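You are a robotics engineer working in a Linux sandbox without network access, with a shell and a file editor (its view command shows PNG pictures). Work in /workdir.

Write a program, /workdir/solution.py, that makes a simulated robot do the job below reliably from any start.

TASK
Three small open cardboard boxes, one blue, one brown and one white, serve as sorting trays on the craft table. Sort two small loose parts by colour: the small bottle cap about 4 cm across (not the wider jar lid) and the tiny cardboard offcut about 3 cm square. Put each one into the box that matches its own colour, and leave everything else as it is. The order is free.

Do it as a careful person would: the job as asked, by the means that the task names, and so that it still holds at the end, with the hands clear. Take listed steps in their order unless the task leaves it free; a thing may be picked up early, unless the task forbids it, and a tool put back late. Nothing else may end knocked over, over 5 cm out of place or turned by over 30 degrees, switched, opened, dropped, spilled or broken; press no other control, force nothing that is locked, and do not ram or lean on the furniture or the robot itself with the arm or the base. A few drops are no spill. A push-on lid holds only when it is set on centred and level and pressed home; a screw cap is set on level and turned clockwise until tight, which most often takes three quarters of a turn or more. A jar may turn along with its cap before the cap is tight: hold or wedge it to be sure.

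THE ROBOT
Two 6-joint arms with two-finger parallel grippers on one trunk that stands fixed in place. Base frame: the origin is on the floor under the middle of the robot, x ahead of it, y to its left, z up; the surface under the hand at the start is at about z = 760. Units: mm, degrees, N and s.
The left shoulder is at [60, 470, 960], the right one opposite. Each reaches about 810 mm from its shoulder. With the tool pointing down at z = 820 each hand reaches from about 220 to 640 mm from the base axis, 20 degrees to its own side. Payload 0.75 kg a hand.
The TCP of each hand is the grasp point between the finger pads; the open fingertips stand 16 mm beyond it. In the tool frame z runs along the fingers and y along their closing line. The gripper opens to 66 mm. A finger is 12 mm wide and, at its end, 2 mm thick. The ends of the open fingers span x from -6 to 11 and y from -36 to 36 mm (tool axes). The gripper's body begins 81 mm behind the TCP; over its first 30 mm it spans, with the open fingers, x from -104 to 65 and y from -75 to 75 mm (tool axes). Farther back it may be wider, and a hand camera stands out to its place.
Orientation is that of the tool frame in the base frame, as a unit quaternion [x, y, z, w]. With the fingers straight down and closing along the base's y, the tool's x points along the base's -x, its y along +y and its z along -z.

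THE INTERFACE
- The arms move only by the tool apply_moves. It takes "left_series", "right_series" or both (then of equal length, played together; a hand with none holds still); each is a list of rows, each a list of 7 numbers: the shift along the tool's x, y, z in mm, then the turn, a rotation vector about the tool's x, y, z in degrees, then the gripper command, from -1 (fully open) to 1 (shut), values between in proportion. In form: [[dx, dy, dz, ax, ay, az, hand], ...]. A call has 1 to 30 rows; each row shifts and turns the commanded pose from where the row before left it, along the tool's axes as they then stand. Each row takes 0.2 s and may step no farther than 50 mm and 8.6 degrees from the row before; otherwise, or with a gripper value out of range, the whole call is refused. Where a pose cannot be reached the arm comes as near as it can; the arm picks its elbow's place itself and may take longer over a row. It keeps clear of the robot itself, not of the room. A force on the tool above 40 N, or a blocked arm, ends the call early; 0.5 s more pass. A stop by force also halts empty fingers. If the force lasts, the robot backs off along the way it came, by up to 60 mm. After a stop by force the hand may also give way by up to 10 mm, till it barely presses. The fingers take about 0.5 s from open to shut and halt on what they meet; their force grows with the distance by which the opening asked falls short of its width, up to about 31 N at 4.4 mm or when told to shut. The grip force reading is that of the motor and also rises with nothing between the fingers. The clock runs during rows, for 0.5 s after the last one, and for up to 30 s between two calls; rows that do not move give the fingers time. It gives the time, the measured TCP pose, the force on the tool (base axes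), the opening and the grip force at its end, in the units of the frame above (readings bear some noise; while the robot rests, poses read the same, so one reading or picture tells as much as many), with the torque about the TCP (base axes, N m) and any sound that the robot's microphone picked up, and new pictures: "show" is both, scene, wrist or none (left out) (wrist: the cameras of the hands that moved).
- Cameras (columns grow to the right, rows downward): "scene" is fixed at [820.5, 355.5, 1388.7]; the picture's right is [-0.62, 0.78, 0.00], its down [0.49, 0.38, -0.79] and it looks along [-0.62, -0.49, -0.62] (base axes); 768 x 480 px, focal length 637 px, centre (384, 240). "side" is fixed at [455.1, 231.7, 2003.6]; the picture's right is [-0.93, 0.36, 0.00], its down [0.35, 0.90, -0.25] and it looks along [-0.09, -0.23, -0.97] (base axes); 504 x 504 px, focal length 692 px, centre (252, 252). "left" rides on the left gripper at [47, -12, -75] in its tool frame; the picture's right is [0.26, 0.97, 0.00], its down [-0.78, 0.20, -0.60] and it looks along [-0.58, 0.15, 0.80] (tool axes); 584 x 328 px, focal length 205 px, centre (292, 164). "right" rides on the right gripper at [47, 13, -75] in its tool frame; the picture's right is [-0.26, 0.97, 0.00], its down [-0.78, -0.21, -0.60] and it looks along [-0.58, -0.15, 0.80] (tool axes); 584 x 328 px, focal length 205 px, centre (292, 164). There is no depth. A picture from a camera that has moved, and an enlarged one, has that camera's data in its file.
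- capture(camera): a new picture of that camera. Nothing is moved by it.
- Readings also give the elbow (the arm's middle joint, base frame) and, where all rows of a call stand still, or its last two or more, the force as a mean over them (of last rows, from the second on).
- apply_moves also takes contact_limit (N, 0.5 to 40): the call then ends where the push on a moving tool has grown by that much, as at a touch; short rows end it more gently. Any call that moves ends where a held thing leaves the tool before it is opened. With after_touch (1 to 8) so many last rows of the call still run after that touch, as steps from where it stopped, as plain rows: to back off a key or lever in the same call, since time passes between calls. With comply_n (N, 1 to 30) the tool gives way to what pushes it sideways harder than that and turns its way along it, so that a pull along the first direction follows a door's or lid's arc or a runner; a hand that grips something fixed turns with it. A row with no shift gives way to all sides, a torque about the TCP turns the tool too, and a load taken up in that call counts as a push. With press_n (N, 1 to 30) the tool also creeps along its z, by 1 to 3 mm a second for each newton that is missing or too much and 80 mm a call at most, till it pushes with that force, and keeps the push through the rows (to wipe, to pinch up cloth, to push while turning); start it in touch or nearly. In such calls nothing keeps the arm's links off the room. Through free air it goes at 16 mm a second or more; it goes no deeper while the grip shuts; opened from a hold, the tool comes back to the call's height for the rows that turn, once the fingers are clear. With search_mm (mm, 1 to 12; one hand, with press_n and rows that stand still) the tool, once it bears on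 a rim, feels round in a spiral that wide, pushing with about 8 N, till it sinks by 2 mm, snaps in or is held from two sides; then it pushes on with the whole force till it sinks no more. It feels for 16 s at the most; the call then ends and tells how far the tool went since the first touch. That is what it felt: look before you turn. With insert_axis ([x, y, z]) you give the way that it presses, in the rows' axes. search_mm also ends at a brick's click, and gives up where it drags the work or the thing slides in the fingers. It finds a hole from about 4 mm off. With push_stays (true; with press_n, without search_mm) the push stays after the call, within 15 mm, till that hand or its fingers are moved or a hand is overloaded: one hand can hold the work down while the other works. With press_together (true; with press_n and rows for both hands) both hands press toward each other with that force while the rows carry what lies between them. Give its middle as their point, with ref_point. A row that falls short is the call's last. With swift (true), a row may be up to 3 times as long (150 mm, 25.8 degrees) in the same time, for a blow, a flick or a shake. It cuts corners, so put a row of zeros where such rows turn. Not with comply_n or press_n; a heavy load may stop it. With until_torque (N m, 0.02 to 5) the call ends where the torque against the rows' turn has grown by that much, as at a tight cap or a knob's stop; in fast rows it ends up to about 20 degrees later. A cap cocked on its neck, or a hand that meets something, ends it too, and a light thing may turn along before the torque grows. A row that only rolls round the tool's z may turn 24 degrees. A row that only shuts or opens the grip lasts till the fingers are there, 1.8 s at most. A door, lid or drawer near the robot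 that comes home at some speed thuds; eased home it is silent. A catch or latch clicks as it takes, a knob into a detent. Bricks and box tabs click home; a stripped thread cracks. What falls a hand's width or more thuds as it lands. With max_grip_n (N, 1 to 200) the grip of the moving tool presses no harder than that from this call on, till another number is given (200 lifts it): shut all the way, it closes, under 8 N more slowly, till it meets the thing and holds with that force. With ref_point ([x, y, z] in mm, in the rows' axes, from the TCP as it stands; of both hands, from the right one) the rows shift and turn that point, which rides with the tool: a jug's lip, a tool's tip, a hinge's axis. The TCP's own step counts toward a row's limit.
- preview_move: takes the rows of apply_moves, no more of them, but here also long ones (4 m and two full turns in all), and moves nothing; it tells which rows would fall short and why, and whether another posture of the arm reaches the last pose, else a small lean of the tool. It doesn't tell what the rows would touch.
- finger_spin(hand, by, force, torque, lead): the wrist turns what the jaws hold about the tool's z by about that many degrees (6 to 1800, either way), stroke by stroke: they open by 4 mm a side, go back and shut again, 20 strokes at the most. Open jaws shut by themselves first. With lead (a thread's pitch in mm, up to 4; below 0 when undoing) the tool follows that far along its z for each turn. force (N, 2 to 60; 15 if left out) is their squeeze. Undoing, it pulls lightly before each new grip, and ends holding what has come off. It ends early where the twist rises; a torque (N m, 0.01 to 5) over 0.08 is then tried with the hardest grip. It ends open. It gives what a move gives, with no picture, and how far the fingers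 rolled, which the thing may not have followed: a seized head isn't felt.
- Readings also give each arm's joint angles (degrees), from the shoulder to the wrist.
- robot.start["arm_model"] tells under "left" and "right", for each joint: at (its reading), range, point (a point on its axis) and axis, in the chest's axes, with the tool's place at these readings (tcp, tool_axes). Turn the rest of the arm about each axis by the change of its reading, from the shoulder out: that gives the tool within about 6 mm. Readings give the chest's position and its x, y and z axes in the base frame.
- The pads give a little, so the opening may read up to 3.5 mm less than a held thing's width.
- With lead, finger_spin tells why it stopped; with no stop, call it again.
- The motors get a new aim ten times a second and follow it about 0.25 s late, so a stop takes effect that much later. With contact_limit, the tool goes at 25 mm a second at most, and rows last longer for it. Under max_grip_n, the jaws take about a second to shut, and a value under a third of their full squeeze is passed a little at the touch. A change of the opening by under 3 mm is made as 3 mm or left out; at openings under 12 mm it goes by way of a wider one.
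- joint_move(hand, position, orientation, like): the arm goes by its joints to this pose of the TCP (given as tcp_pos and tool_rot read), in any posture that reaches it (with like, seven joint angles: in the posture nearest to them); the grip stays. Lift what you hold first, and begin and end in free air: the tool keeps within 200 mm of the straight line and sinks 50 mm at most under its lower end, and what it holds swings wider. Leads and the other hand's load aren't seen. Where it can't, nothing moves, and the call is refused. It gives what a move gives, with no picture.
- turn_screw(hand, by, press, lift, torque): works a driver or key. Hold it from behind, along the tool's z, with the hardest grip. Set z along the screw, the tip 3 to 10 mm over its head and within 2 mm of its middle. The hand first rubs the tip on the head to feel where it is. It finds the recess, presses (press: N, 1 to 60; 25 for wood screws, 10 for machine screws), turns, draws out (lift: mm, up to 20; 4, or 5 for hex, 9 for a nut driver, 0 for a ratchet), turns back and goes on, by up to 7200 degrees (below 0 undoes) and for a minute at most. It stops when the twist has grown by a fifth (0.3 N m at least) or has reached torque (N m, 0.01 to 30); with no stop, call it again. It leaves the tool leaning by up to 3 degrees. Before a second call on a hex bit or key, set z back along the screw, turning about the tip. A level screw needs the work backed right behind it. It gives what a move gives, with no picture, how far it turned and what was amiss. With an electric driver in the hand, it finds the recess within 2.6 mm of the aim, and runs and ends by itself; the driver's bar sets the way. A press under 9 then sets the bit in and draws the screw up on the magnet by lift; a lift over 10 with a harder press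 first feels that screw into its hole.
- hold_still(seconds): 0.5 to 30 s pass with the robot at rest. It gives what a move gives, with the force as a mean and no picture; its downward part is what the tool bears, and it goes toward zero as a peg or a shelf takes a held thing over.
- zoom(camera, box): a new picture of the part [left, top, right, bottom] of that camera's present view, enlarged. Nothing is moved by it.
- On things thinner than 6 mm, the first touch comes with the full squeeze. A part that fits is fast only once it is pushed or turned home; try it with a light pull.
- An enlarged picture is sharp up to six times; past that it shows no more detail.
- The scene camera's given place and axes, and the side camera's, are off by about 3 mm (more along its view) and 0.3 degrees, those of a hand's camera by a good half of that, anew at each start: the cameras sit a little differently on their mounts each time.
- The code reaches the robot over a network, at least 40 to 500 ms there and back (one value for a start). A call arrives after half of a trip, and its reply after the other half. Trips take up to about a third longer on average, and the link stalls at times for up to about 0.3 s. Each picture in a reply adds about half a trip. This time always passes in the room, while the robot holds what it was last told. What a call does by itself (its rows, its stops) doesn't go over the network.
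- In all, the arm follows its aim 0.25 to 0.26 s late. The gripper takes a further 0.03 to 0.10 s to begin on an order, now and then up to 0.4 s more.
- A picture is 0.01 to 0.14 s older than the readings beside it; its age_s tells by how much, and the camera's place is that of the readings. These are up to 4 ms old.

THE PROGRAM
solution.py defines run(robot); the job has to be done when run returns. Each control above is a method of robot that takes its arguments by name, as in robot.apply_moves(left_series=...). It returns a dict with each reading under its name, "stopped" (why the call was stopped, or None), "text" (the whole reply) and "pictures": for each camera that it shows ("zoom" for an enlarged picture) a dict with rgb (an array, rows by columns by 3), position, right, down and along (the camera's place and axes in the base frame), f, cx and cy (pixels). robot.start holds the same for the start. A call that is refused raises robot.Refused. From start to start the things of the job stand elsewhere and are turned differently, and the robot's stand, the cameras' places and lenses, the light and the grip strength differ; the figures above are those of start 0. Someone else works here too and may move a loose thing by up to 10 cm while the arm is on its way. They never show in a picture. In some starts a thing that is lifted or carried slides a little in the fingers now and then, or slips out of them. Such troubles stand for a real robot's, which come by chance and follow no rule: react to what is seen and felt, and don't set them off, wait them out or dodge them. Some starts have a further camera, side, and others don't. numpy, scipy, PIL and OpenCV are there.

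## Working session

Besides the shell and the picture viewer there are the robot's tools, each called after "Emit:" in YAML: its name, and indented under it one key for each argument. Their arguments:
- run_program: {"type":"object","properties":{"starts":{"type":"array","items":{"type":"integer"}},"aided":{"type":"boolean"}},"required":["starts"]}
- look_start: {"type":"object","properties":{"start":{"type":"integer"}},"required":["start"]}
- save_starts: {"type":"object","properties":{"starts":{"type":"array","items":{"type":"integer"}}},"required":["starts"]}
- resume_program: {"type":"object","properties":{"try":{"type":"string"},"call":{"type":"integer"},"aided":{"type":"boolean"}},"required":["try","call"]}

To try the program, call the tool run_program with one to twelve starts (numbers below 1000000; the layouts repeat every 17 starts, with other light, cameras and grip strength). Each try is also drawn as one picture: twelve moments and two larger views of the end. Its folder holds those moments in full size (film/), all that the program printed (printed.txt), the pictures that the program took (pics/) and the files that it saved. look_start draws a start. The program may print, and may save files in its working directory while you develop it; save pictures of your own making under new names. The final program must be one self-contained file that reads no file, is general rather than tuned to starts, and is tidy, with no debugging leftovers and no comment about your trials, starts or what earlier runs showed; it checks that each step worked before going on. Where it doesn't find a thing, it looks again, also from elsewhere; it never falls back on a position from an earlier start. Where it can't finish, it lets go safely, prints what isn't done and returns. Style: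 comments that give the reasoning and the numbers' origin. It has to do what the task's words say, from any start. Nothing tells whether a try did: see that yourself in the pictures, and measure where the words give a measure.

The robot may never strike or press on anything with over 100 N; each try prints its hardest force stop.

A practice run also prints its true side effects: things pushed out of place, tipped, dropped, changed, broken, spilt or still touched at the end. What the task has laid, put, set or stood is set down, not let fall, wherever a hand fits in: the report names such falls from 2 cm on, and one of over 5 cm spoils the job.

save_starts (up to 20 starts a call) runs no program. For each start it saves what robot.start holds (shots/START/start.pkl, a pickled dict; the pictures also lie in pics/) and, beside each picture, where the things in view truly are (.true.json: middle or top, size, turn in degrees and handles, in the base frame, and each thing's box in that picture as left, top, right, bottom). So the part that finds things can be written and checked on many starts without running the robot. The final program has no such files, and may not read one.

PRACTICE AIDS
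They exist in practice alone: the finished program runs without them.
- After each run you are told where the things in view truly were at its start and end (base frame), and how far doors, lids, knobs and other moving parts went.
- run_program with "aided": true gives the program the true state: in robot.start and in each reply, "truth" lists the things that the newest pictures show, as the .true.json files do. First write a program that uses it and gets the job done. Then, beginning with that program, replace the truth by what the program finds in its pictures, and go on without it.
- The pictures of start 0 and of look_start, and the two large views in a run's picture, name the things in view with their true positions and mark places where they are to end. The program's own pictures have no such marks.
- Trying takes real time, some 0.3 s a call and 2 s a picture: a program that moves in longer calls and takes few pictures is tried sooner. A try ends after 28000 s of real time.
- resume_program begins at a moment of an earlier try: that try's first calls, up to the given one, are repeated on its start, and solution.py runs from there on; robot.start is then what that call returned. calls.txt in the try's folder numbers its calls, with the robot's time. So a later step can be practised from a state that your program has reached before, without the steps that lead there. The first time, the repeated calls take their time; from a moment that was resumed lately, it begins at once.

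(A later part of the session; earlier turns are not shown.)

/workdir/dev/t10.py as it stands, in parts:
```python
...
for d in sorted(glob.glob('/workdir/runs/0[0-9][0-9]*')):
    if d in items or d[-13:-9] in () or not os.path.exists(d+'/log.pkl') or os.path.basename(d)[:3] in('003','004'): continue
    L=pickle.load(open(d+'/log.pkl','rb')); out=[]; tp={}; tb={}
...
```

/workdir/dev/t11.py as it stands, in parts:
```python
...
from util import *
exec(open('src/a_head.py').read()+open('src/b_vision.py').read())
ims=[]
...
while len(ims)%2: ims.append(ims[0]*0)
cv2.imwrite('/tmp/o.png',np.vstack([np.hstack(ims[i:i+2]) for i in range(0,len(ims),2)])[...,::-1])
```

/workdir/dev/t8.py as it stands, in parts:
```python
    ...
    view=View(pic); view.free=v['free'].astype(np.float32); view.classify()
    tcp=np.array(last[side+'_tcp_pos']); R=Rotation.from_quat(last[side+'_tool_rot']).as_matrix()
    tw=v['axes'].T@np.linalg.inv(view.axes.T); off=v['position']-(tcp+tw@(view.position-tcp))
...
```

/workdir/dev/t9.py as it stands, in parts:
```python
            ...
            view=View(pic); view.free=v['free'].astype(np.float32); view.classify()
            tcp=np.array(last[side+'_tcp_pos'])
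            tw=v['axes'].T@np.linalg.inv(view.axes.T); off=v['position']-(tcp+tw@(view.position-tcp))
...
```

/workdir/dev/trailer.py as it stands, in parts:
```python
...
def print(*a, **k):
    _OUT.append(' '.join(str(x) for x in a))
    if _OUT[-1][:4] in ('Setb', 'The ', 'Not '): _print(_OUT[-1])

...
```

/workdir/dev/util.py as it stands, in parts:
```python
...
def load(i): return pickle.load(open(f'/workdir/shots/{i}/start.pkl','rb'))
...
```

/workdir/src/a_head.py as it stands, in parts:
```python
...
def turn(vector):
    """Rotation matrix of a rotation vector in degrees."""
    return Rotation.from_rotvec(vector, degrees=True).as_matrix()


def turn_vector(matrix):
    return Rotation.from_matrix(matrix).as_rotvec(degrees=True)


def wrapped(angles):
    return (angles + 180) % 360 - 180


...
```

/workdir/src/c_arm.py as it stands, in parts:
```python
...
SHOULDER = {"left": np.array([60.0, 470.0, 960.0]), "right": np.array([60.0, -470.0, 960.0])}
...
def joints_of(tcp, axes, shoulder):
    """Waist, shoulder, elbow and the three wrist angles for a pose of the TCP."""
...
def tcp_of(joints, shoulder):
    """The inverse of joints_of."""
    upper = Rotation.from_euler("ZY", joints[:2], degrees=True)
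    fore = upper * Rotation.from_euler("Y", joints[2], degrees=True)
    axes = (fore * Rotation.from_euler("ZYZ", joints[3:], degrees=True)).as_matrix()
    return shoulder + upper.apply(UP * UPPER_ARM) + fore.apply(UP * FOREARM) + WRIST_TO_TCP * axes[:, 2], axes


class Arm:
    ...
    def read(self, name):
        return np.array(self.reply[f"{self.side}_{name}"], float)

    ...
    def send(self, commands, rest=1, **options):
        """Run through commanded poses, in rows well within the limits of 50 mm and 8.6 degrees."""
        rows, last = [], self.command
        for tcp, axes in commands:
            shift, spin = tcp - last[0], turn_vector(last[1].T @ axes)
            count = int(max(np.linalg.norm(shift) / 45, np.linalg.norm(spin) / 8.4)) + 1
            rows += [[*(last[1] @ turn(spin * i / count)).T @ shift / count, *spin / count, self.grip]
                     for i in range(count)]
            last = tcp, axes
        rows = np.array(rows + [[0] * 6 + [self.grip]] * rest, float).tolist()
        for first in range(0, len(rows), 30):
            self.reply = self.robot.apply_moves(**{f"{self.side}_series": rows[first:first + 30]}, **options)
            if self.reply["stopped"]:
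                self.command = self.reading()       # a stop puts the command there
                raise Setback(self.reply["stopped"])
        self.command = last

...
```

View /workdir/runs/009_start3/film.png

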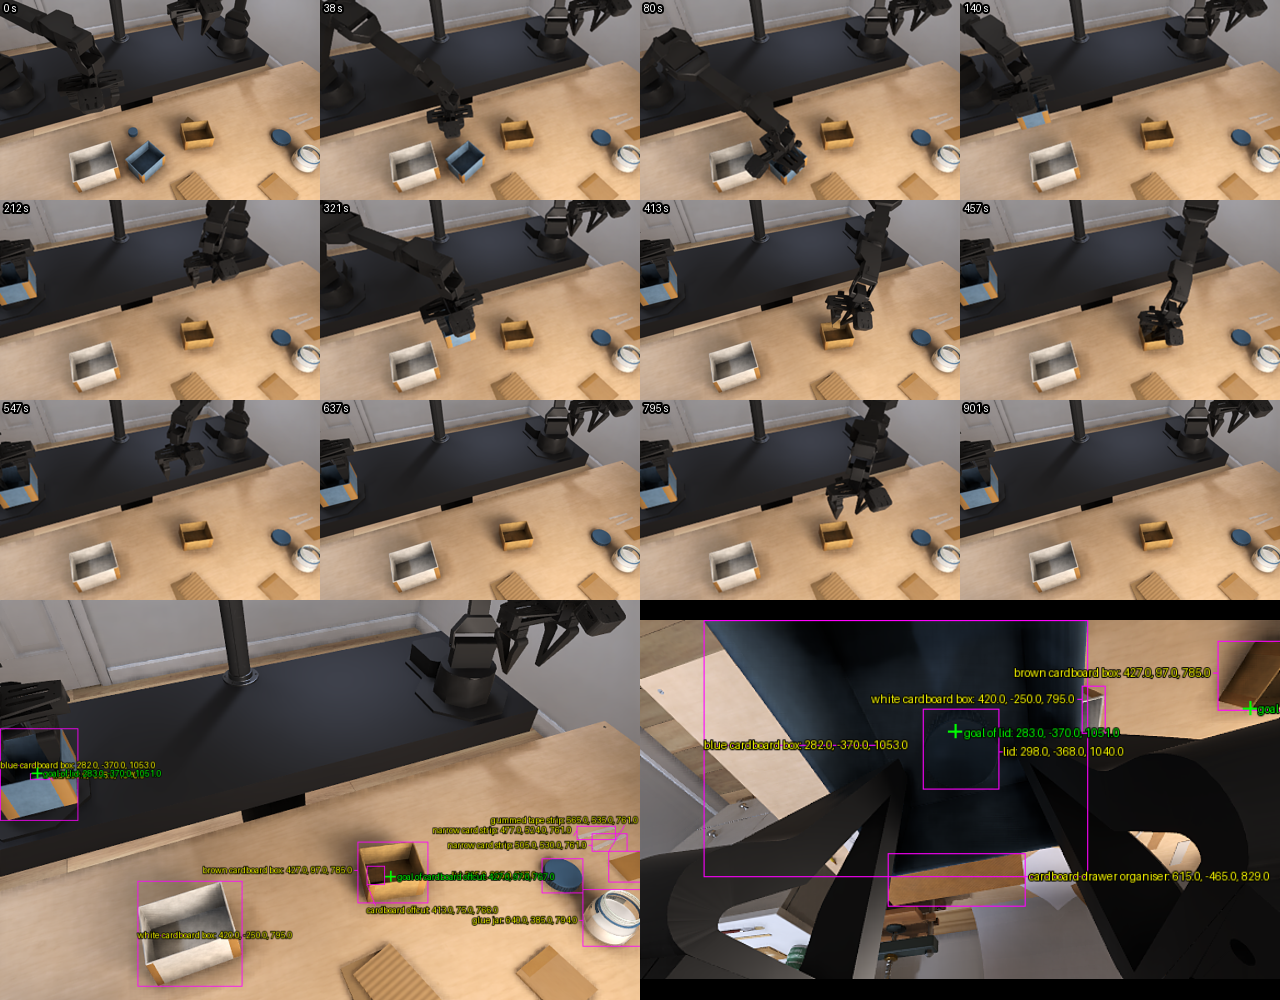

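```bash
cd /workdir && grep -v "^plan_rel" runs/009_start1/dev.txt | cut -c1-200 | awk '/SURVEY/{n++} n>=2' | sed -n 1,135p
```

```text
SURVEY ['box/bl [ 534.7 -146.4] 101.8 s1.00', 'box/br [431.9 171.2] 91.8 s0.90', 'box/wh [ 417.6 -244.1] 89.7 s0.65', 'off/br [422.5 -18.8] 78.0 s0.74'] 7.3s
plan_grasp left plan [422.5 -18.8 762. ][-12. -20.   0.] o52 c4.1 0.0s
plan_grasp right plan [422.5 -18.8 760.8][78. -8.  0.] o52 c3.0 0.0s
  mv#51 l [416.9 171.2 940. ][ 0.  0. -0.] err [-2.6  0.2  2.3][-0.3 -0.2  0.1] lead [-0.1  1.  -0.8  0.3  0.2 -0.3] F [-13.2  12.4  -5.2] w66.0
LOOK#52 [-0.6  0.1  3. ] [-3.4 -1.7  0. ] sd[1.8 0.9 1.2] ['box/br [432.1 171.3] 91.6 s0.93'] 1.1s
plan_grasp left plan [422.5 -18.8 762. ][-12. -20.   0.] o52 c4.1 0.0s
  mv#53 l [385.8 -11.  865. ][-12. -20.   0.] err [ 1.1 -0.6 -1.4][0.2 0.2 0.2] lead [-0.2  0.4  0.1  0.3 -0.8 -0.2] F [-10.2  18.2   1.2] w66.0
LOOK#54 [-1.9  0.4  3.5] [-3.9  0.8  0. ] sd[0.6 0.7 0.8] ['box/br [432.7 171.8] 91.6 s0.95'] 0.9s
search_table view off/br [423.2 -18.8] 81.0 s0.71 0.8s
plan_grasp left plan [423.2 -18.8 762. ][ -9. -20.   0.] o52 c3.9 0.0s
OPEN 52.5 52.0
  mv#56 l [400.6 -15.2 825. ][ -9. -20.   0.] err [-0.2 -0.  -0.2][-0.3 -0.2 -0. ] lead [ 0.2  0.6 -0.7  0.1  0.  -0.2] F [-10.8  18.5   2.8] w52.0
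WATCH ({'brown', 'white', 'blue'}, set())  2.3s
LOOK#58 [-1.9  0.4  3.5] [-3.9  0.8  0. ] sd[0.6 0.7 0.8] [] 2.0s
search_table view off/br [423.2 -18.8] 78.0 s0.73 0.9s
  mv#59 l [415.  -17.4 785. ][ -9. -20.   0.] err [1.1 0.3 0.8][ 0.1 -0.2 -0.1] lead [ 0.1  0.7 -0.8 -0.  -0.1 -0.2] F [-11.2  19.6   4.1] w52.0
WATCH ({'brown', 'white', 'blue'}, set())  2.5s
LOOK#61 [-1.9  0.4  3.5] [-3.9  0.8  0. ] sd[0.6 0.7 0.8] [] 2.0s
search_table view off/br [423.2 -19.5] 78.0 s0.74 0.8s
  mv#62 l [417.3 -18.2 779.8][ -8.9 -20.2  -0.1] err [ 1.  -1.3  0.4][ 0.  -0.  -0.1] lead [ 0.   0.4 -0.1  0.1 -0.4 -0.4] F [-12.7  21.3   3.6] w52.0
  mv#63 l [419.5 -19.2 774.2][ -8.9 -20.2  -0.2] err [0.2 0.3 0.7][0. 0. 0.] lead [ 0.1  0.6 -0.2  0.3 -0.5 -0.4] F [-10.9  17.3   4.9] w52.0
  mv#64 l [420.5 -19.1 769.7][ -8.9 -20.2  -0.2] err [ 1.  -0.6 -0.1][0. 0. 0.] lead [ 0.   0.3  0.2  0.3 -0.7 -0.5] F [-12.8  19.4   4.9] w52.0
  mv#65 l [422.1 -19.6 766.5][ -8.9 -20.2  -0.2] err [ 0.4 -1.   0.6][ 0.  -0.2 -0.2] lead [ 0.1  0.5  0.2  0.2 -0.4 -0.4] F [-4.5  5.9  5.5] w52.0
  mv#66 l [423.1 -20.3 764.7][ -8.8 -20.4  -0.4] err [-0.3  0.3 -0.4][-0.1  0.1  0. ] lead [ 0.   0.5  0.1  0.3 -0.4 -0.6] F [-9.  13.   4.3] w52.0
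  mv#67 l [423.4 -19.8 761.8][ -9.  -20.3  -0.4] err [ 0.8 -0.5  0.9][ 0.1 -0.1 -0.1] lead [ 0.   0.5  0.3  0.3 -0.4 -0.5] F [-4.5  6.1  5. ] w52.0
  mv#68 l [424.8 -20.2 760.2][ -8.8 -20.5  -0.5] err [ 0.  -0.7  2. ][ 0.  -0.1 -0.1] lead [ 0.1  0.7  0.3  0.3 -0.4 -0.5] F [-5.2  6.5  6.9] w52.0
  mv#69 l [425.3 -20.7 759.7][ -8.8 -20.6  -0.6] err [-0.7 -0.2  2.4][ 0.1 -0.1 -0. ] lead [ 0.2  1.   0.   0.2 -0.5 -0.3] F [-11.8  17.3   9.2] w52.2
LOWER True [424.7 -20.8 762.1][ -8.6 -20.7  -0.7] goal [423.2 -19.5 762. ][ -9. -20.   0.]
   STOP 71 stopped in row 2 (left hand): the force on the tool passed its limit at 40 N (the readings are from after the stop); the commanded pose is now the measured one
Setback: stopped in row 2 (left hand): the force on the tool passed its limit at 40 N (the readings are from after the stop); the commanded pose is now the measured one
  mv#72 l [389.6 -14.5 865. ][ -8.5 -21.   -0.6] err [-0.2  1.3 -2.6][0.1 0.3 0.2] lead [-0.2 -1.6  0.2  0.1  0.2 -0.1] F [  9.5 -17.1  -5.1] w0.0
OPEN 66.0 66.0
  mv#74 l [ 300.  370. 1050.][0. 0. 0.] err [-3.5  4.2  3.7][-0.1 -0.5 -1.4] lead [-1.4  0.  -0.9  0.9  0.2 -1.5] F [ 1.3 -2.2 -8.1] w66.0
search_table view cap/bl [ 535.7 -148.4] 0.0 s0.00 0.0s
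search_table view off/br [426.5 -27.5] 75.0 s0.74 1.6s
SURVEY ['box/bl [ 534.7 -146.4] 101.8 s1.00', 'box/br [432.7 171.8] 91.6 s0.95', 'box/wh [ 417.6 -244.1] 89.7 s0.65', 'off/br [426.5 -27.5] 75.0 s0.74'] 9.3s
plan_grasp left plan [426.5 -27.5 762.4][75. 24.  0.] o52 c7.0 0.0s
plan_grasp right plan [426.5 -27.5 760.8][75. -8.  0.] o52 c3.0 0.0s
plan_grasp left plan [426.5 -27.5 762.4][75. 24.  0.] o52 c7.0 0.0s
  mv#76 l [438.3  16.6 865. ][75. 24.  0.] err [ -7.8 -10.7   8.3][ 0.   0.8 -0.2] lead [-0.2  0.9 -0.4  0.2 -0.3 -0.2] F [-16.1  16.8   0.1] w66.0
  mv#77 l [438.3  16.6 865. ][75. 24.  0.] err [ 0.4 -1.   0.8][-0.   0.3 -0.1] lead [ 0.1  0.9  0.5  0.5 -0.2  0. ] F [ 3.5 -3.2  5.8] w66.0
LOOK#78 [-1.4  0.6  3.1] [-1.6  2.6  0. ] sd[0.6 0.7 0.7] ['box/br [431.  170.2] 91.5 s0.84'] 1.0s
search_table view off/br [423.8 -28.8] 75.0 s0.77 0.2s
plan_grasp left plan [423.8 -28.8 762.4][75. 24.  0.] o52 c5.7 0.0s
OPEN 52.5 51.6
  mv#80 l [431.   -1.8 825. ][75. 24.  0.] err [-2.2 -0.7  3.2][0.1 0.4 0.2] lead [-0.1  1.  -0.1  0.3 -0.3 -0.2] F [-4.2  4.4  3.9] w51.6
  mv#81 l [431.   -1.8 825. ][75. 24.  0.] err [-0.9 -0.2 -1.9][ 0.1 -0.1  0.2] lead [ 0.   0.8 -0.2  0.2 -0.4 -0.1] F [-13.7  13.4   1.8] w51.6
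WATCH ({'brown', 'white', 'blue'}, set())  2.3s
LOOK#83 [-1.4  0.6  3.1] [-1.6  2.6  0. ] sd[0.6 0.7 0.7] [] 1.6s
search_table view off/br [424.5 -28. ] 75.0 s0.70 0.2s
  mv#84 l [427.1 -18.3 785. ][75. 24.  0.] err [ 0.1 -1.4 -0.1][ 0.1  0.4 -0.1] lead [-0.1  0.7 -0.3  0.1 -0.  -0.3] F [-16.2  17.4   4.8] w51.6
WATCH ({'brown', 'white', 'blue'}, set())  2.3s
LOOK#86 [-1.4  0.6  3.1] [-1.6  2.6  0. ] sd[0.6 0.7 0.7] [] 2.0s
search_table view off/br [423.8 -27.2] 72.0 s0.70 0.4s
  mv#87 l [426.1 -21.2 778.9][75.1 24.4 -0.1] err [ 0.9 -2.3  3.1][ 0.   0.6 -0.2] lead [-0.2  0.7  0.2  0.2 -0.3 -0.3] F [-3.5  5.6  4.3] w51.6
  mv#88 l [426.1 -25.1 776. ][75.1 24.9 -0.3] err [-1.4 -1.9  2.3][ 0.1  0.5 -0.1] lead [-0.1  1.  -0.7  0.2  0.  -0.4] F [-12.1  14.2   4.3] w51.6
  mv#89 l [424.2 -28.5 772.3][75.2 25.4 -0.4] err [ 0.7 -1.3 -0.5][-0.1  0.  -0. ] lead [-0.1  0.6  0.2  0.2 -0.5 -0.4] F [-17.   18.8   4.5] w51.6
  mv#90 l [424.4 -30.8 768. ][75.1 25.4 -0.4] err [ 1.3 -3.1  2.7][ 0.3  0.2 -0. ] lead [-0.   0.2  0.9  0.1 -1.   0.3] F [-17.4  19.    4.4] w51.6
  mv#91 l [425.3 -34.8 767.4][75.4 25.7 -0.4] err [ 4.4 -3.6  5.4][-0.4  0.6 -1.4] lead [-0.2  0.7  0.1  0.2 -0.3  0.1] F [-8.9 11.7  4.4] w51.6
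LOWER True [429.7 -38.6 772.8][75.  26.3 -1.8] goal [423.8 -27.2 762.4][75. 24.  0.]
Setback: the fingers met something beside the offcut
  mv#93 l [438.4   6.2 865. ][75.  26.3 -1.8] err [-0.8 -1.2 -2.2][0.3 0.1 0.6] lead [ 0.2 -2.   0.9  0.4 -0.2  0.4] F [ 16.6 -17.2  -4.6] w51.6
OPEN 66.0 65.6
  mv#95 l [ 300.  370. 1050.][0. 0. 0.] err [-3.6  3.3  1.5][-0.2 -0.8 -1. ] lead [-0.8 -0.4 -0.2  1.1  0.8 -0.8] F [11.6 -5.2  4. ] w65.6
search_table view cap/bl [ 535.7 -148.4] 0.0 s0.00 0.0s
search_table view off/br [425.8 -28.2] 72.0 s0.73 1.3s
SURVEY ['box/bl [ 534.7 -146.4] 101.8 s1.00', 'box/br [431.  170.2] 91.5 s0.84', 'box/wh [ 417.6 -244.1] 89.7 s0.65', 'off/br [425.8 -28.2] 72.0 s0.73'] 8.9s
plan_grasp left plan [425.8 -28.2 764. ][-18. -40.   0.] o52 c7.2 0.0s
plan_grasp right plan [425.8 -28.2 760.8][72. -8.  0.] o52 c2.9 0.0s
plan_grasp left plan [425.8 -28.2 764. ][-18. -40.   0.] o52 c7.2 0.0s
  mv#97 l [345.1  -2.1 865. ][-18. -40.   0.] err [-4.1 -2.6  5.4][-0.4 -1.1 -0.3] lead [-0.   1.2 -0.9 -0.5  0.   0.6] F [-4.2 14.3  4. ] w65.6
  mv#98 l [345.1  -2.1 865. ][-18. -40.   0.] err [-0.  -1.4  1.3][-0.2 -0.2  0.1] lead [ 0.2  1.1 -0.7 -0.5  0.1  0.4] F [-5.3 13.5  2.2] w65.6
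LOOK#99 [-2.5  0.8  2.7] [-4.2  1.7  0. ] sd[0.4 0.5 0.6] ['box/br [432.8 170.6] 91.7 s0.90', 'box/bl [ 534.6 -145. ] 101.8 s0.81'] 0.9s
search_table view off/br [425.8 -27.5] 75.0 s0.68 1.0s
plan_grasp left plan [425.8 -27.5 764. ][-15. -40.   0.] o52 c6.5 0.0s
OPEN 52.5 54.0
  mv#101 l [376.3 -14.3 825. ][-15. -40.   0.] err [ 0.1 -0.3  0.9][-0.1 -0.   0.1] lead [ 0.1  1.1 -0.4  0.3  0.1 -0.4] F [-6.8 16.2  3.3] w54.0
WATCH ({'brown', 'white', 'blue'}, set())  2.4s
LOOK#103 [-2.7  1.1  2.7] [-4.3  1.7  0. ] sd[0.5 0.6 0.6] ['box/br [433.  170.8] 91.7 s0.56'] 1.6s
search_table view off/br [425.8 -28.8] 75.0 s0.62 0.5s
  mv#104 l [408.7 -24.2 785. ][-15. -40.   0.] err [-0.6  1.2 -0.9][-0.2  0.2  0. ] lead [ 0.1  1.3 -0.9  0.3  0.2  0.1] F [-8.1 14.8  4.7] w54.0
  mv#105 l [408.7 -24.2 785. ][-15. -40.   0.] err [ 2.2 -0.9 -0.1][-0.1 -0.4 -0.1] lead [-0.1  1.1 -0.7 -0.4  0.5  0.4] F [-6.7 16.8  5.4] w54.0
  mv#106 l [408.7 -24.2 785. ][-15. -40.   0.] err [ 0.  1. -1.][-0.3  0.1  0.5] lead [-0.1 -1.6  0.4 -0.3  0.2  0.2] F [  9.4 -16.1  -9.9] w54.0
WATCH ({'brown', 'white', 'blue'}, set())  2.3s
LOOK#108 [-2.7  1.1  2.7] [-4.3  1.7  0. ] sd[0.5 0.6 0.6] [] 2.2s
search_table view off/br [429.8 -29.5] 75.0 s0.55 0.3s
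  mv#109 l [414.7 -24.9 778. ][-15.3 -39.9   0.5] err [-0.2 -1.2  4. ][ 0.6 -0.  -0.6] lead [ 0.1  0.8 -0.2  0.2 -0.3  0.1] F [-8.4 14.8  6. ] w54.0
  mv#110 l [420.  -26.9 776. ][-14.7 -39.9  -0. ] err [ 0.6 -0.7  1.1][-0.1 -0.1 -0.1] lead [ 0.1  0.9 -0.2  0.3 -0.2 -0.2] F [-8.  15.7  5.7] w54.0
  mv#111 l [424.  -28.2 771.9][-14.8 -40.   -0.1] err [-1.4 -0.5  0.9][0.1 0.1 0.1] lead [ 0.3  1.  -0.2  0.5 -0.6 -0.2] F [-8.4 14.6  6.2] w54.0
  mv#112 l [425.5 -28.7 769.3][-14.7 -39.9  -0. ] err [ 0.6 -1.1  0. ][-0.3 -0.2 -0.2] lead [ 0.2  1.  -0.4  0.2 -0.1  0.1] F [-9.1 15.3  6.3] w54.0
  mv#113 l [427.9 -29.9 766.8][-15.  -40.1  -0.3] err [ 0.  -0.9  0.8][-0.  -0.1  0. ] lead [ 0.3  0.9 -0.2  0.1 -0.3  0.1] F [-9.6 16.1  6.7] w54.0
  mv#114 l [429.7 -30.9 765.1][-15.  -40.2  -0.2] err [ 1.3  0.1 -0. ][-0.1  0.   0.1] lead [ 0.2  0.8  0.   0.3 -0.5 -0.2] F [-8.6 14.2  6. ] w54.0
  mv#115 l [432.7 -31.1 762.6][-15.1 -40.2  -0.1] err [ 1.3 -1.8  2.8][ 0.1 -0.4 -0.3] lead [ 0.2  0.9 -0.1  0.  -0.3 -0.1] F [-6.4  8.8  6.7] w54.0
  mv#116 l [435.7 -33.2 762.9][-15.  -40.6  -0.5] err [-0.3 -1.5  1.2][ 0.  -0.1 -0.1] lead [ 0.3  0.8 -0.   0.1 -0.4  0.1] F [-10.7  16.7   7.8] w54.0
LOWER True [436.1 -36.1 764. ][-14.9 -40.8  -0.6] goal [429.8 -29.5 764. ][-15. -40.   0.]
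SHUT 0.0 0.0 [437.7 -37.  763.6][-14.7 -41.1  -1.1]
OPEN 52.5 52.4
Setback: the fingers missed the offcut
  mv#120 l [351.  -14.2 865. ][-15.5 -41.   -1.1] err [-1.2  0.8 -1.7][ 0.4  0.2 -0.2] lead [-0.1 -1.5  0.4 -0.1  0.2 -0.4] F [  7.3 -18.1  -6.3] w52.8
OPEN 66.0 65.6
  mv#122 l [ 300.  370. 1050.][0. 0. 0.] err [-3.6 -0.7  3.2][-0.4 -0.5 -1.3] lead [-0.2 -0.3 -0.7  0.8  0.4 -0.5] F [ 1.9 -1.9 -7.4] w65.6
search_table view cap/bl [ 535.7 -148.4] 0.0 s0.00 0.0s
search_table view off/br [458.5 -37.5] 81.0 s0.77 1.1s
SURVEY ['box/bl [ 534.6 -145. ] 101.8 s0.81', 'box/br [433.  170.8] 91.7 s0.56', 'box/wh [ 417.6 -244.1] 89.7 s0.65', 'off/br [458.5 -37.5] 81.0 s0.77'] 7.9s
plan_grasp left plan [458.5 -37.5 764. ][-99. -40.   0.] o52 c9.4 0.0s
plan_grasp right plan [458.5 -37.5 760.8][-99.   8.   0.] o52 c3.2 0.0s
plan_grasp left plan [458.5 -37.5 764. ][-99. -40.   0.] o52 c9.4 0.0s
  mv#124 l [471.8  46.2 865. ][-99. -40.   0.] err [-1.5 -3.4  2.9][-0.3 -0.5  0.2] lead [ 0.4  0.6 -0.2  0.2  0.3  0. ] F [-19.3  10.9   0.8] w65.6
  mv#125 l [471.8  46.2 865. ][-99. -40.   0.] err [ 0.3 -0.8  0.6][ 0.2 -0.5 -0.6] lead [ 0.2  0.2  0.4  0.8 -0.4 -0.3] F [-18.8  11.    0.9] w65.6
LOOK#126 [-2.   1.4  2.7] [-4.4  3.3  0. ] sd[0.4 0.5 0.5] ['box/wh [ 417.6 -244.7] 89.4 s0.84', 'box/bl [ 534.9 -146.4] 101.8 s1.00'] 0.9s
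search_table view off/br [459.2 -37.8] 81.0 s0.73 0.3s
plan_grasp left plan [459.2 -37.8 764. ][-99. -40.   0.] o52 c8.6 0.0s
OPEN 52.5 51.6
  mv#128 l [467.3  12.8 825. ][-99. -40.   0.] err [-0.6 -2.3  4.2][ 0.4 -0.7 -0.2] lead [-0.1  0.7 -0.3  0.4 -0.2 -0. ] F [-15.8  13.7   4.2] w51.6
  mv#129 l [467.3  12.8 825. ][-99. -40.   0.] err [-0.1 -2.5  1.2][ 0.  -0.3  0.1] lead [ 0.1  0.6  0.   0.6 -0.2  0.2] F [-17.3  13.7   1.8] w51.6
  mv#130 l [467.3  12.8 825. ][-99. -40.   0.] err [-2.4 -0.3 -2.4][-0.5  0.1 -0. ] lead [ 0.3 -1.6  0.   0.8  0.3 -0.3] F [ 17.8 -14.   -5.6] w51.6
  mv#131 l [467.3  12.8 825. ][-99. -40.   0.] err [-0.5  0.7 -1.7][-0.3  0.4  0.1] lead [ 0.3 -1.7 -0.3  0.3  0.2 -0.2] F [-2.3  1.8 -7.8] w51.6
WATCH ({'brown', 'white', 'blue'}, set())  2.0s
LOOK#133 [-1.8  1.6  2.8] [-4.1  4.1  0. ] sd[0.4 0.5 0.5] ['box/wh [ 417.3 -245.1] 89.2 s0.96', 'box/bl [ 534.9 -146.7] 101.8 s0.79'] 1.6s
search_table view off/br [459.2 -38. ] 81.0 s0.72 0.5s
  mv#134 l [462.  -20.6 785. ][-99. -40.   0.] err [-1.2 -1.4  5.2][ 0.2 -0.4 -0.3] lead [-0.1  0.9 -0.3  0.1 -0.7 -0. ] F [-17.6  16.6   5.5] w51.6
  mv#135 l [462.  -20.6 785. ][-99. -40.   0.] err [ 0.6 -1.5 -0.2][-0.4 -0.1  0.5] lead [-0.   0.7 -0.   0.3 -0.4 -0. ] F [-19.3  17.3   3.4] w51.6
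WATCH ({'brown', 'white', 'blue'}, set())  2.0s
LOOK#137 [-1.6  1.7  2.8] [-3.9  4.7  0. ] sd[0.4 0.5 0.6] ['box/wh [ 417.1 -245.6] 89.2 s1.00'] 1.8s
search_table view off/br [458.5 -38.8] 81.0 s0.69 0.5s
  mv#138 l [460.8 -26.5 778.8][-99.3 -40.    0.4] err [ 0.7 -1.6  1.9][-0.1 -0.   0. ] lead [-0.1  0.5  0.5  0.  -0.9  0.3] F [-11.6   9.4   6. ] w51.6
  mv#139 l [460.4 -31.9 774.7][-99.4 -40.    0.4] err [ 1.8 -3.9  3.5][ 0.1 -0.4  0.5] lead [ 0.   0.3  0.5  0.1 -0.6  0.3] F [-17.   16.    4.5] w51.6
  mv#140 l [461.3 -39.5 772.5][-99.4 -40.4   1. ] err [ 0.8 -3.9  3.4][-0.3 -0.2  0.4] lead [ 0.1  0.1  0.9 -0.1 -0.9  0.4] F [-19.   18.8   6.2] w51.6
  mv#141 l [461.4 -46.5 771.1][-99.7 -40.7   1.4] err [ 2.7 -3.1  3.5][-0.  -0.4  0.8] lead [-0.   0.4  0.3  0.3 -0.5  0.2] F [-20.   18.5   6.3] w51.6
LOWER True [464.1 -50.  772.6][-99.8 -41.    2.2] goal [458.5 -38.8 764. ][-99. -40.   0.]
SHUT 0.0 0.1 [464.9 -50.9 772.6][-99.9 -41.2   2.5]
OPEN 52.5 53.0
Setback: the fingers missed the offcut
  mv#145 l [473.3  29.9 865. ][-99.9 -41.2   2.5] err [-2.5 -2.3 -4.7][ 0.8 -0.5 -1.3] lead [ 0.2 -2.3  1.   0.6 -0.1  0.1] F [ 18.  -15.3  -5.8] w53.0
OPEN 66.0 66.0
```

```bash
cd /workdir && cat > dev/t12.py <<'EOF'
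import sys,glob,pickle; sys.path.insert(0,'.')
import numpy as np
exec(open('src/a_head.py').read()+open('src/b_vision.py').read()+open('src/c_arm.py').read())
import matplotlib; matplotlib.use('Agg'); import matplotlib.pyplot as plt
D=[]
for d in sys.argv[1:]:
    L=pickle.load(open(d+'/log.pkl','rb'))
    cmd={}
    rd=lambda r,s:(np.array(r[s+'_tcp_pos'],float),Rotation.from_quat(r[s+'_tool_rot']).as_matrix())
    for s in SHOULDER: cmd[s]=rd(L[0][2],s)
    last=L[0][2]
    for n,k,r in L[1:]:
        if n!='apply_moves': continue
        s='left' if 'left_series' in k else 'right'
        p,R=cmd[s]; Q=[joints_of(p,R,SHOULDER[s])]
        for row in k[s+'_series']:
            p=p+R@row[:3]; R=R@turn(row[3:6]); Q.append(joints_of(p,R,SHOULDER[s]))
        cmd[s]=(p,R)
        if r['stopped']: cmd[s]=rd(r,s); last=r; continue
        Q=np.array(Q); dq=wrapped(np.diff(Q,axis=0)); mv=np.abs(dq).max(axis=1)>1e-6
        q0=joints_of(*rd(last,s),SHOULDER[s]); q1=joints_of(*rd(r,s),SHOULDER[s]); last=r
        if not mv.any(): continue
        v=dq[mv][-1]
        D.append(np.r_[v,wrapped(Q[-1]-q1),wrapped(q1-q0),r[s+'_tcp_pos'][2]])
D=np.array(D); D=D[D[:,-1]>786]
fig,ax=plt.subplots(2,3,figsize=(16,9))
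for j,a in enumerate(ax.flat):
    m=np.abs(D[:,12+j])>0.1
    a.scatter(D[m,j],D[m,6+j],s=8); a.scatter(D[~m,j],D[~m,6+j],s=8,c='r'); a.grid(); a.set_xlim(-8,8); a.set_title(f'joint {j}: lead vs last row step')
plt.tight_layout(); plt.savefig('/tmp/o.png',dpi=90)
EOF
python3 dev/t12.py runs/009_start*
```

```text
Traceback (most recent call last):
  File "/workdir/dev/t12.py", line 4, in <module>
    import matplotlib; matplotlib.use('Agg'); import matplotlib.pyplot as plt
    ^^^^^^^^^^^^^^^^^
ModuleNotFoundError: No module named 'matplotlib'
```

View /tmp/o.png

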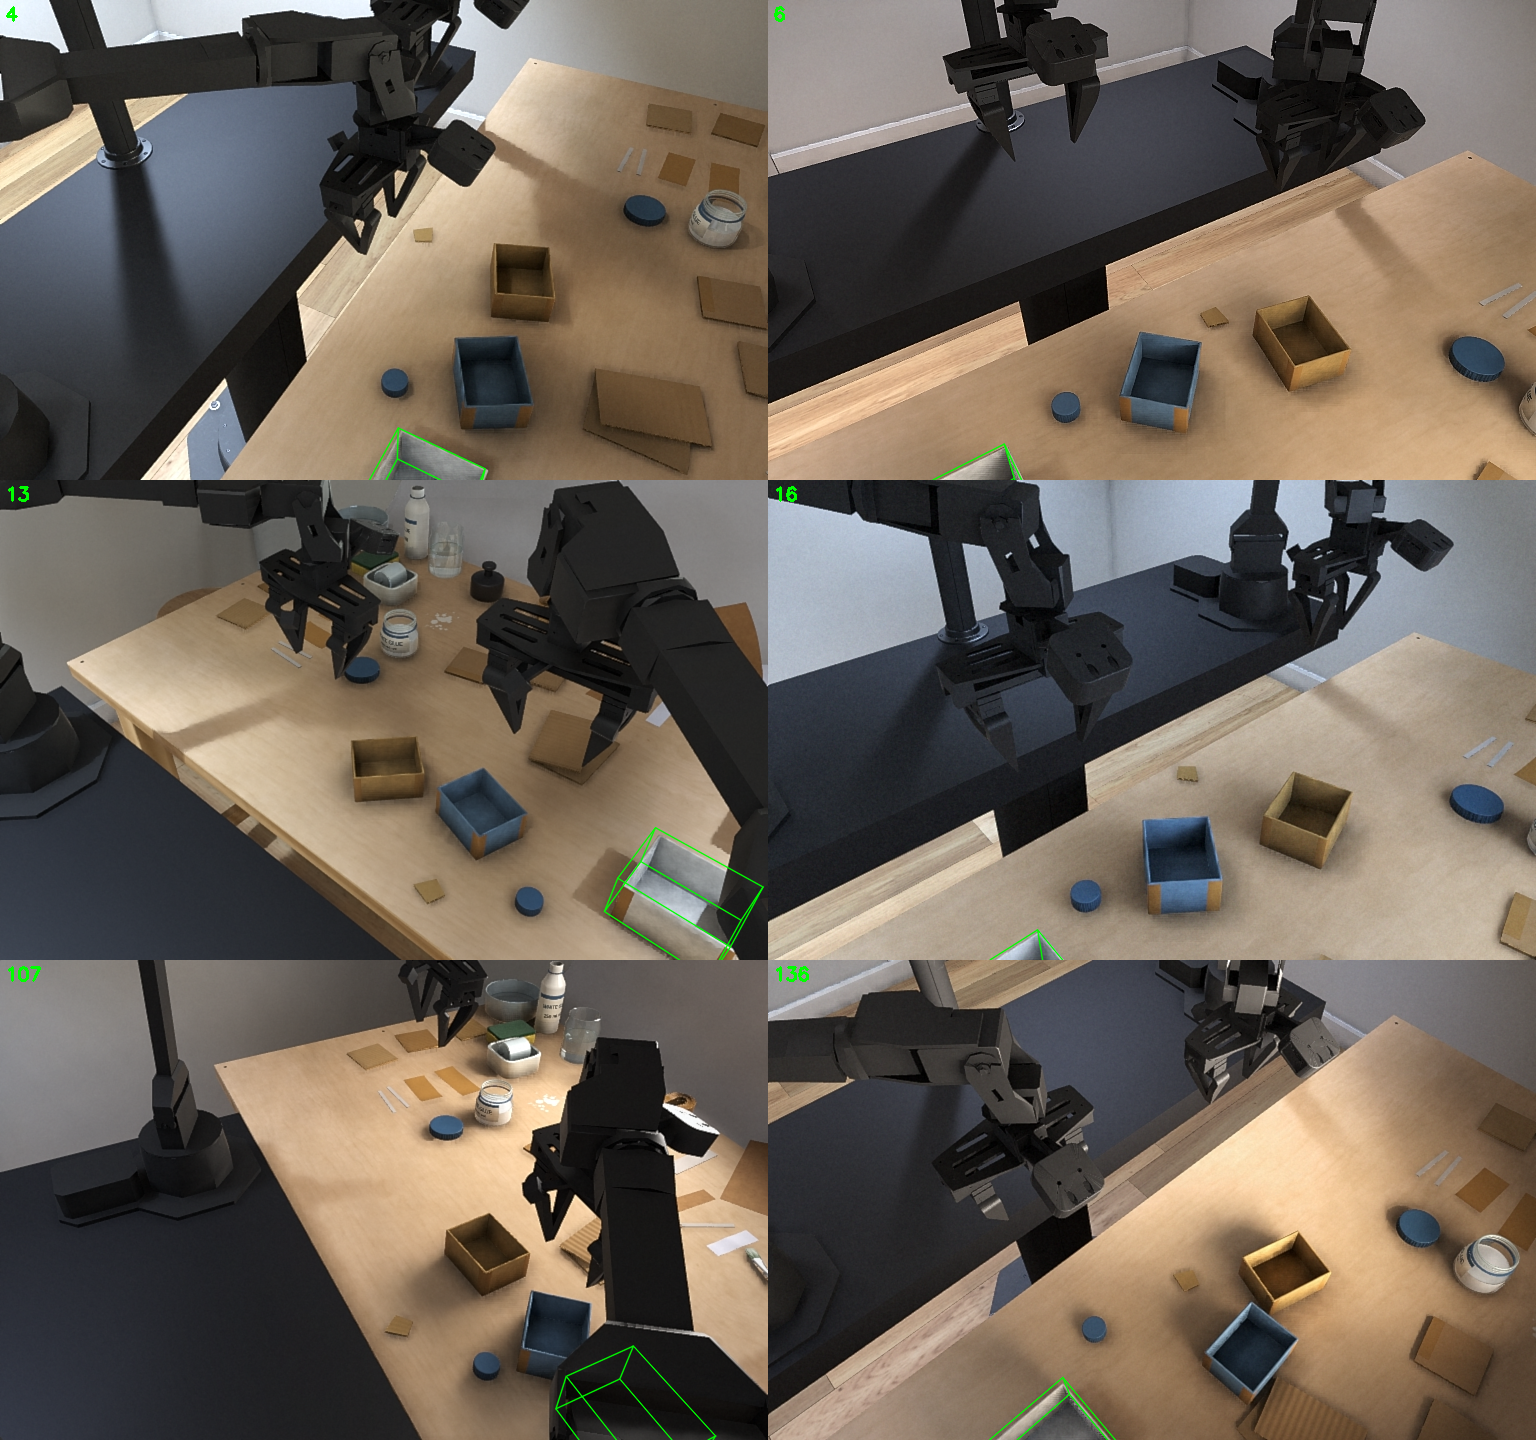

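```bash
cd /workdir && cat > dev/plot.py <<'EOF'
import numpy as np,cv2
def scat(series,xl,yl,title,W=480,H=320,line=False):
    im=np.full((H,W,3),255,np.uint8)
    f=lambda x,y:(int((x-xl[0])/(xl[1]-xl[0])*W),int(H-(y-yl[0])/(yl[1]-yl[0])*H))
    def ticks(l):
        s=10**np.floor(np.log10((l[1]-l[0])/4)); s*=2 if (l[1]-l[0])/s>12 else 1; s*=2.5 if (l[1]-l[0])/s>12 else 1
        return np.arange(np.ceil(l[0]/s)*s,l[1],s)
    for x in ticks(xl): cv2.line(im,f(x,yl[0]),f(x,yl[1]),(220,)*3 if abs(x)>1e-9 else (120,)*3); cv2.putText(im,f'{x:.3g}',(f(x,0)[0],H-3),0,0.35,(0,0,0))
    for y in ticks(yl): cv2.line(im,f(xl[0],y),f(xl[1],y),(220,)*3 if abs(y)>1e-9 else (120,)*3); cv2.putText(im,f'{y:.3g}',(2,f(0,y)[1]),0,0.35,(0,0,0))
    C=[(200,0,0),(0,0,220),(0,150,0),(0,140,200),(150,0,150),(100,100,0)]
    for k,(X,Y) in enumerate(series):
        P=[f(x,y) for x,y in zip(X,Y)]
        for p in P: cv2.circle(im,p,2,C[k%6],-1)
        if line:
            for a,b in zip(P,P[1:]): cv2.line(im,a,b,C[k%6])
    cv2.putText(im,title,(40,14),0,0.45,(0,0,0)); cv2.rectangle(im,(0,0),(W-1,H-1),(0,0,0))
    return im
def grid(ims,n=3,out='/tmp/o.png'):
    ims=list(ims)
    while len(ims)%n: ims.append(ims[0]*0+255)
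    cv2.imwrite(out,np.vstack([np.hstack(ims[i:i+n]) for i in range(0,len(ims),n)]))
EOF
python3 - <<'EOF'
s=open('/workdir/dev/t12.py').read()
s=s.replace("import matplotlib; matplotlib.use('Agg'); import matplotlib.pyplot as plt","sys.path.insert(0,'dev'); from plot import *")
s=s[:s.index('fig,ax')]+'''
ims=[]
for j in range(6):
    m=np.abs(D[:,12+j])>0.1
    ims.append(scat([(D[m,j],D[m,6+j]),(D[~m,j],D[~m,6+j])],(-8,8),(-2.8,2),f'joint {j}: lead vs last row step'))
grid(ims)
'''
open('/workdir/dev/t12.py','w').write(s)
EOF
python3 dev/t12.py runs/009_start*
```

```text
(no output)
```

View /tmp/o.png

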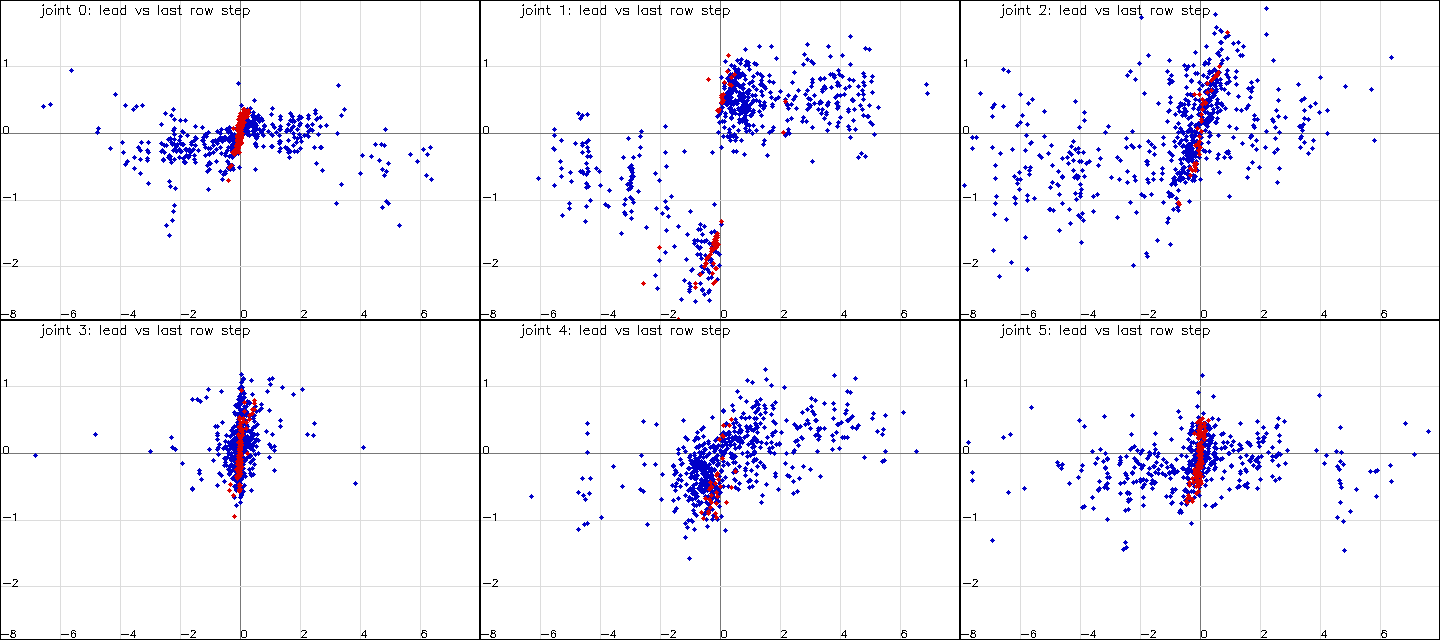

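```bash
cd /workdir && cat > dev/t13.py <<'EOF'
import sys,glob,pickle; sys.path.insert(0,'dev')
import numpy as np
from plot import *
exec(open('src/a_head.py').read()+open('src/b_vision.py').read()+open('src/c_arm.py').read())
np.set_printoptions(precision=2,suppress=True,linewidth=200)
def jac(q,sh):
    p,R=tcp_of(q,sh); J=[]
    for j in range(6):
        d=q.copy(); d[j]+=1e-3; p2,R2=tcp_of(d,sh)
        J.append(np.r_[(p2-p)/1000/np.radians(1e-3),turn_vector(R2@R.T)/1e-3])
    return np.array(J).T
def series(d,side):
    L=pickle.load(open(d+'/log.pkl','rb')); s=side
    rd=lambda r,s:(np.array(r[s+'_tcp_pos'],float),Rotation.from_quat(r[s+'_tool_rot']).as_matrix())
    cmd=rd(L[0][2],s); out=[]; i=0
    for n,k,r in L[1:]:
        if n=='view': continue
        i+=1
        if n!='apply_moves' or s+'_series' not in k: continue
        p,R=cmd
        for row in k[s+'_series']: p=p+R@row[:3]; R=R@turn(row[3:6])
        cmd=(p,R)
        if r['stopped']: cmd=rd(r,s)
        q=joints_of(*rd(r,s),SHOULDER[s])
        tau=jac(q,SHOULDER[s]).T@np.r_[r[s+'_wrist_force'],r[s+'_ft_torque']]
        out.append(dict(i=i,q=q,lead=wrapped(joints_of(*cmd,SHOULDER[s])-q),tau=tau,r=r,cmd=cmd,rd=rd(r,s),stop=r['stopped'],k=k))
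    return out,L
if __name__=='__main__':
    o,L=series(sys.argv[1],sys.argv[2]); s=sys.argv[2]
    print({k:v for k,v in L[0][2].items() if k.startswith(s)})
    print({k:v for k,v in o[3]['r'].items() if k.startswith(s)}, o[3]['q'])
    ld=np.array([x['lead'] for x in o]); tau=np.array([x['tau'] for x in o]); n=np.arange(len(o))
    ims=[scat([(n,ld[:,j]),(n,-tau[:,j]/(2.5 if j<3 else 0.5))],(0,len(o)),(-2.8,2),f'joint {j}: lead (blue), torque (red)',W=800,H=260,line=True) for j in range(6)]
    grid(ims,2)
EOF
python3 dev/t13.py runs/009_start1 left
```

```text
{'left_tcp_pos': [323.9, 143.8, 1024.9], 'left_tool_rot': [0.0, 1.0, 0.004, -0.003], 'left_wrist_force': [0.1, -0.7, 0.2], 'left_ft_torque': [-0.01, -0.03, 0.02], 'left_width': 66.0, 'left_finger_force': 0.1, 'left_joint angles': [51.1, 12.4, 0.0, 80.6, 0.0, 87.7, 51.0], 'left_elbow': [137.0, 375.0, 1240.1]}
{'left_tcp_pos': [389.0, -11.3, 879.9], 'left_tool_rot': [0.128, 0.976, -0.018, 0.174], 'left_wrist_force': [-3.8, 6.6, 3.2], 'left_mean force': [-4.62, 8.6, 2.38], 'left_ft_torque': [0.24, 0.21, 0.15], 'left_width': 52.0, 'left_finger_force': 0.1, 'left_joint angles': [60.6, 41.8, 0.0, 63.0, -16.5, 62.3, 51.7], 'left_elbow': [179.9, 257.0, 1143.8], "left joints allow a turn about the tool's z of": [220.0, -120.0]} [-60.62  52.9   51.96  16.62  62.17 -51.81]
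```

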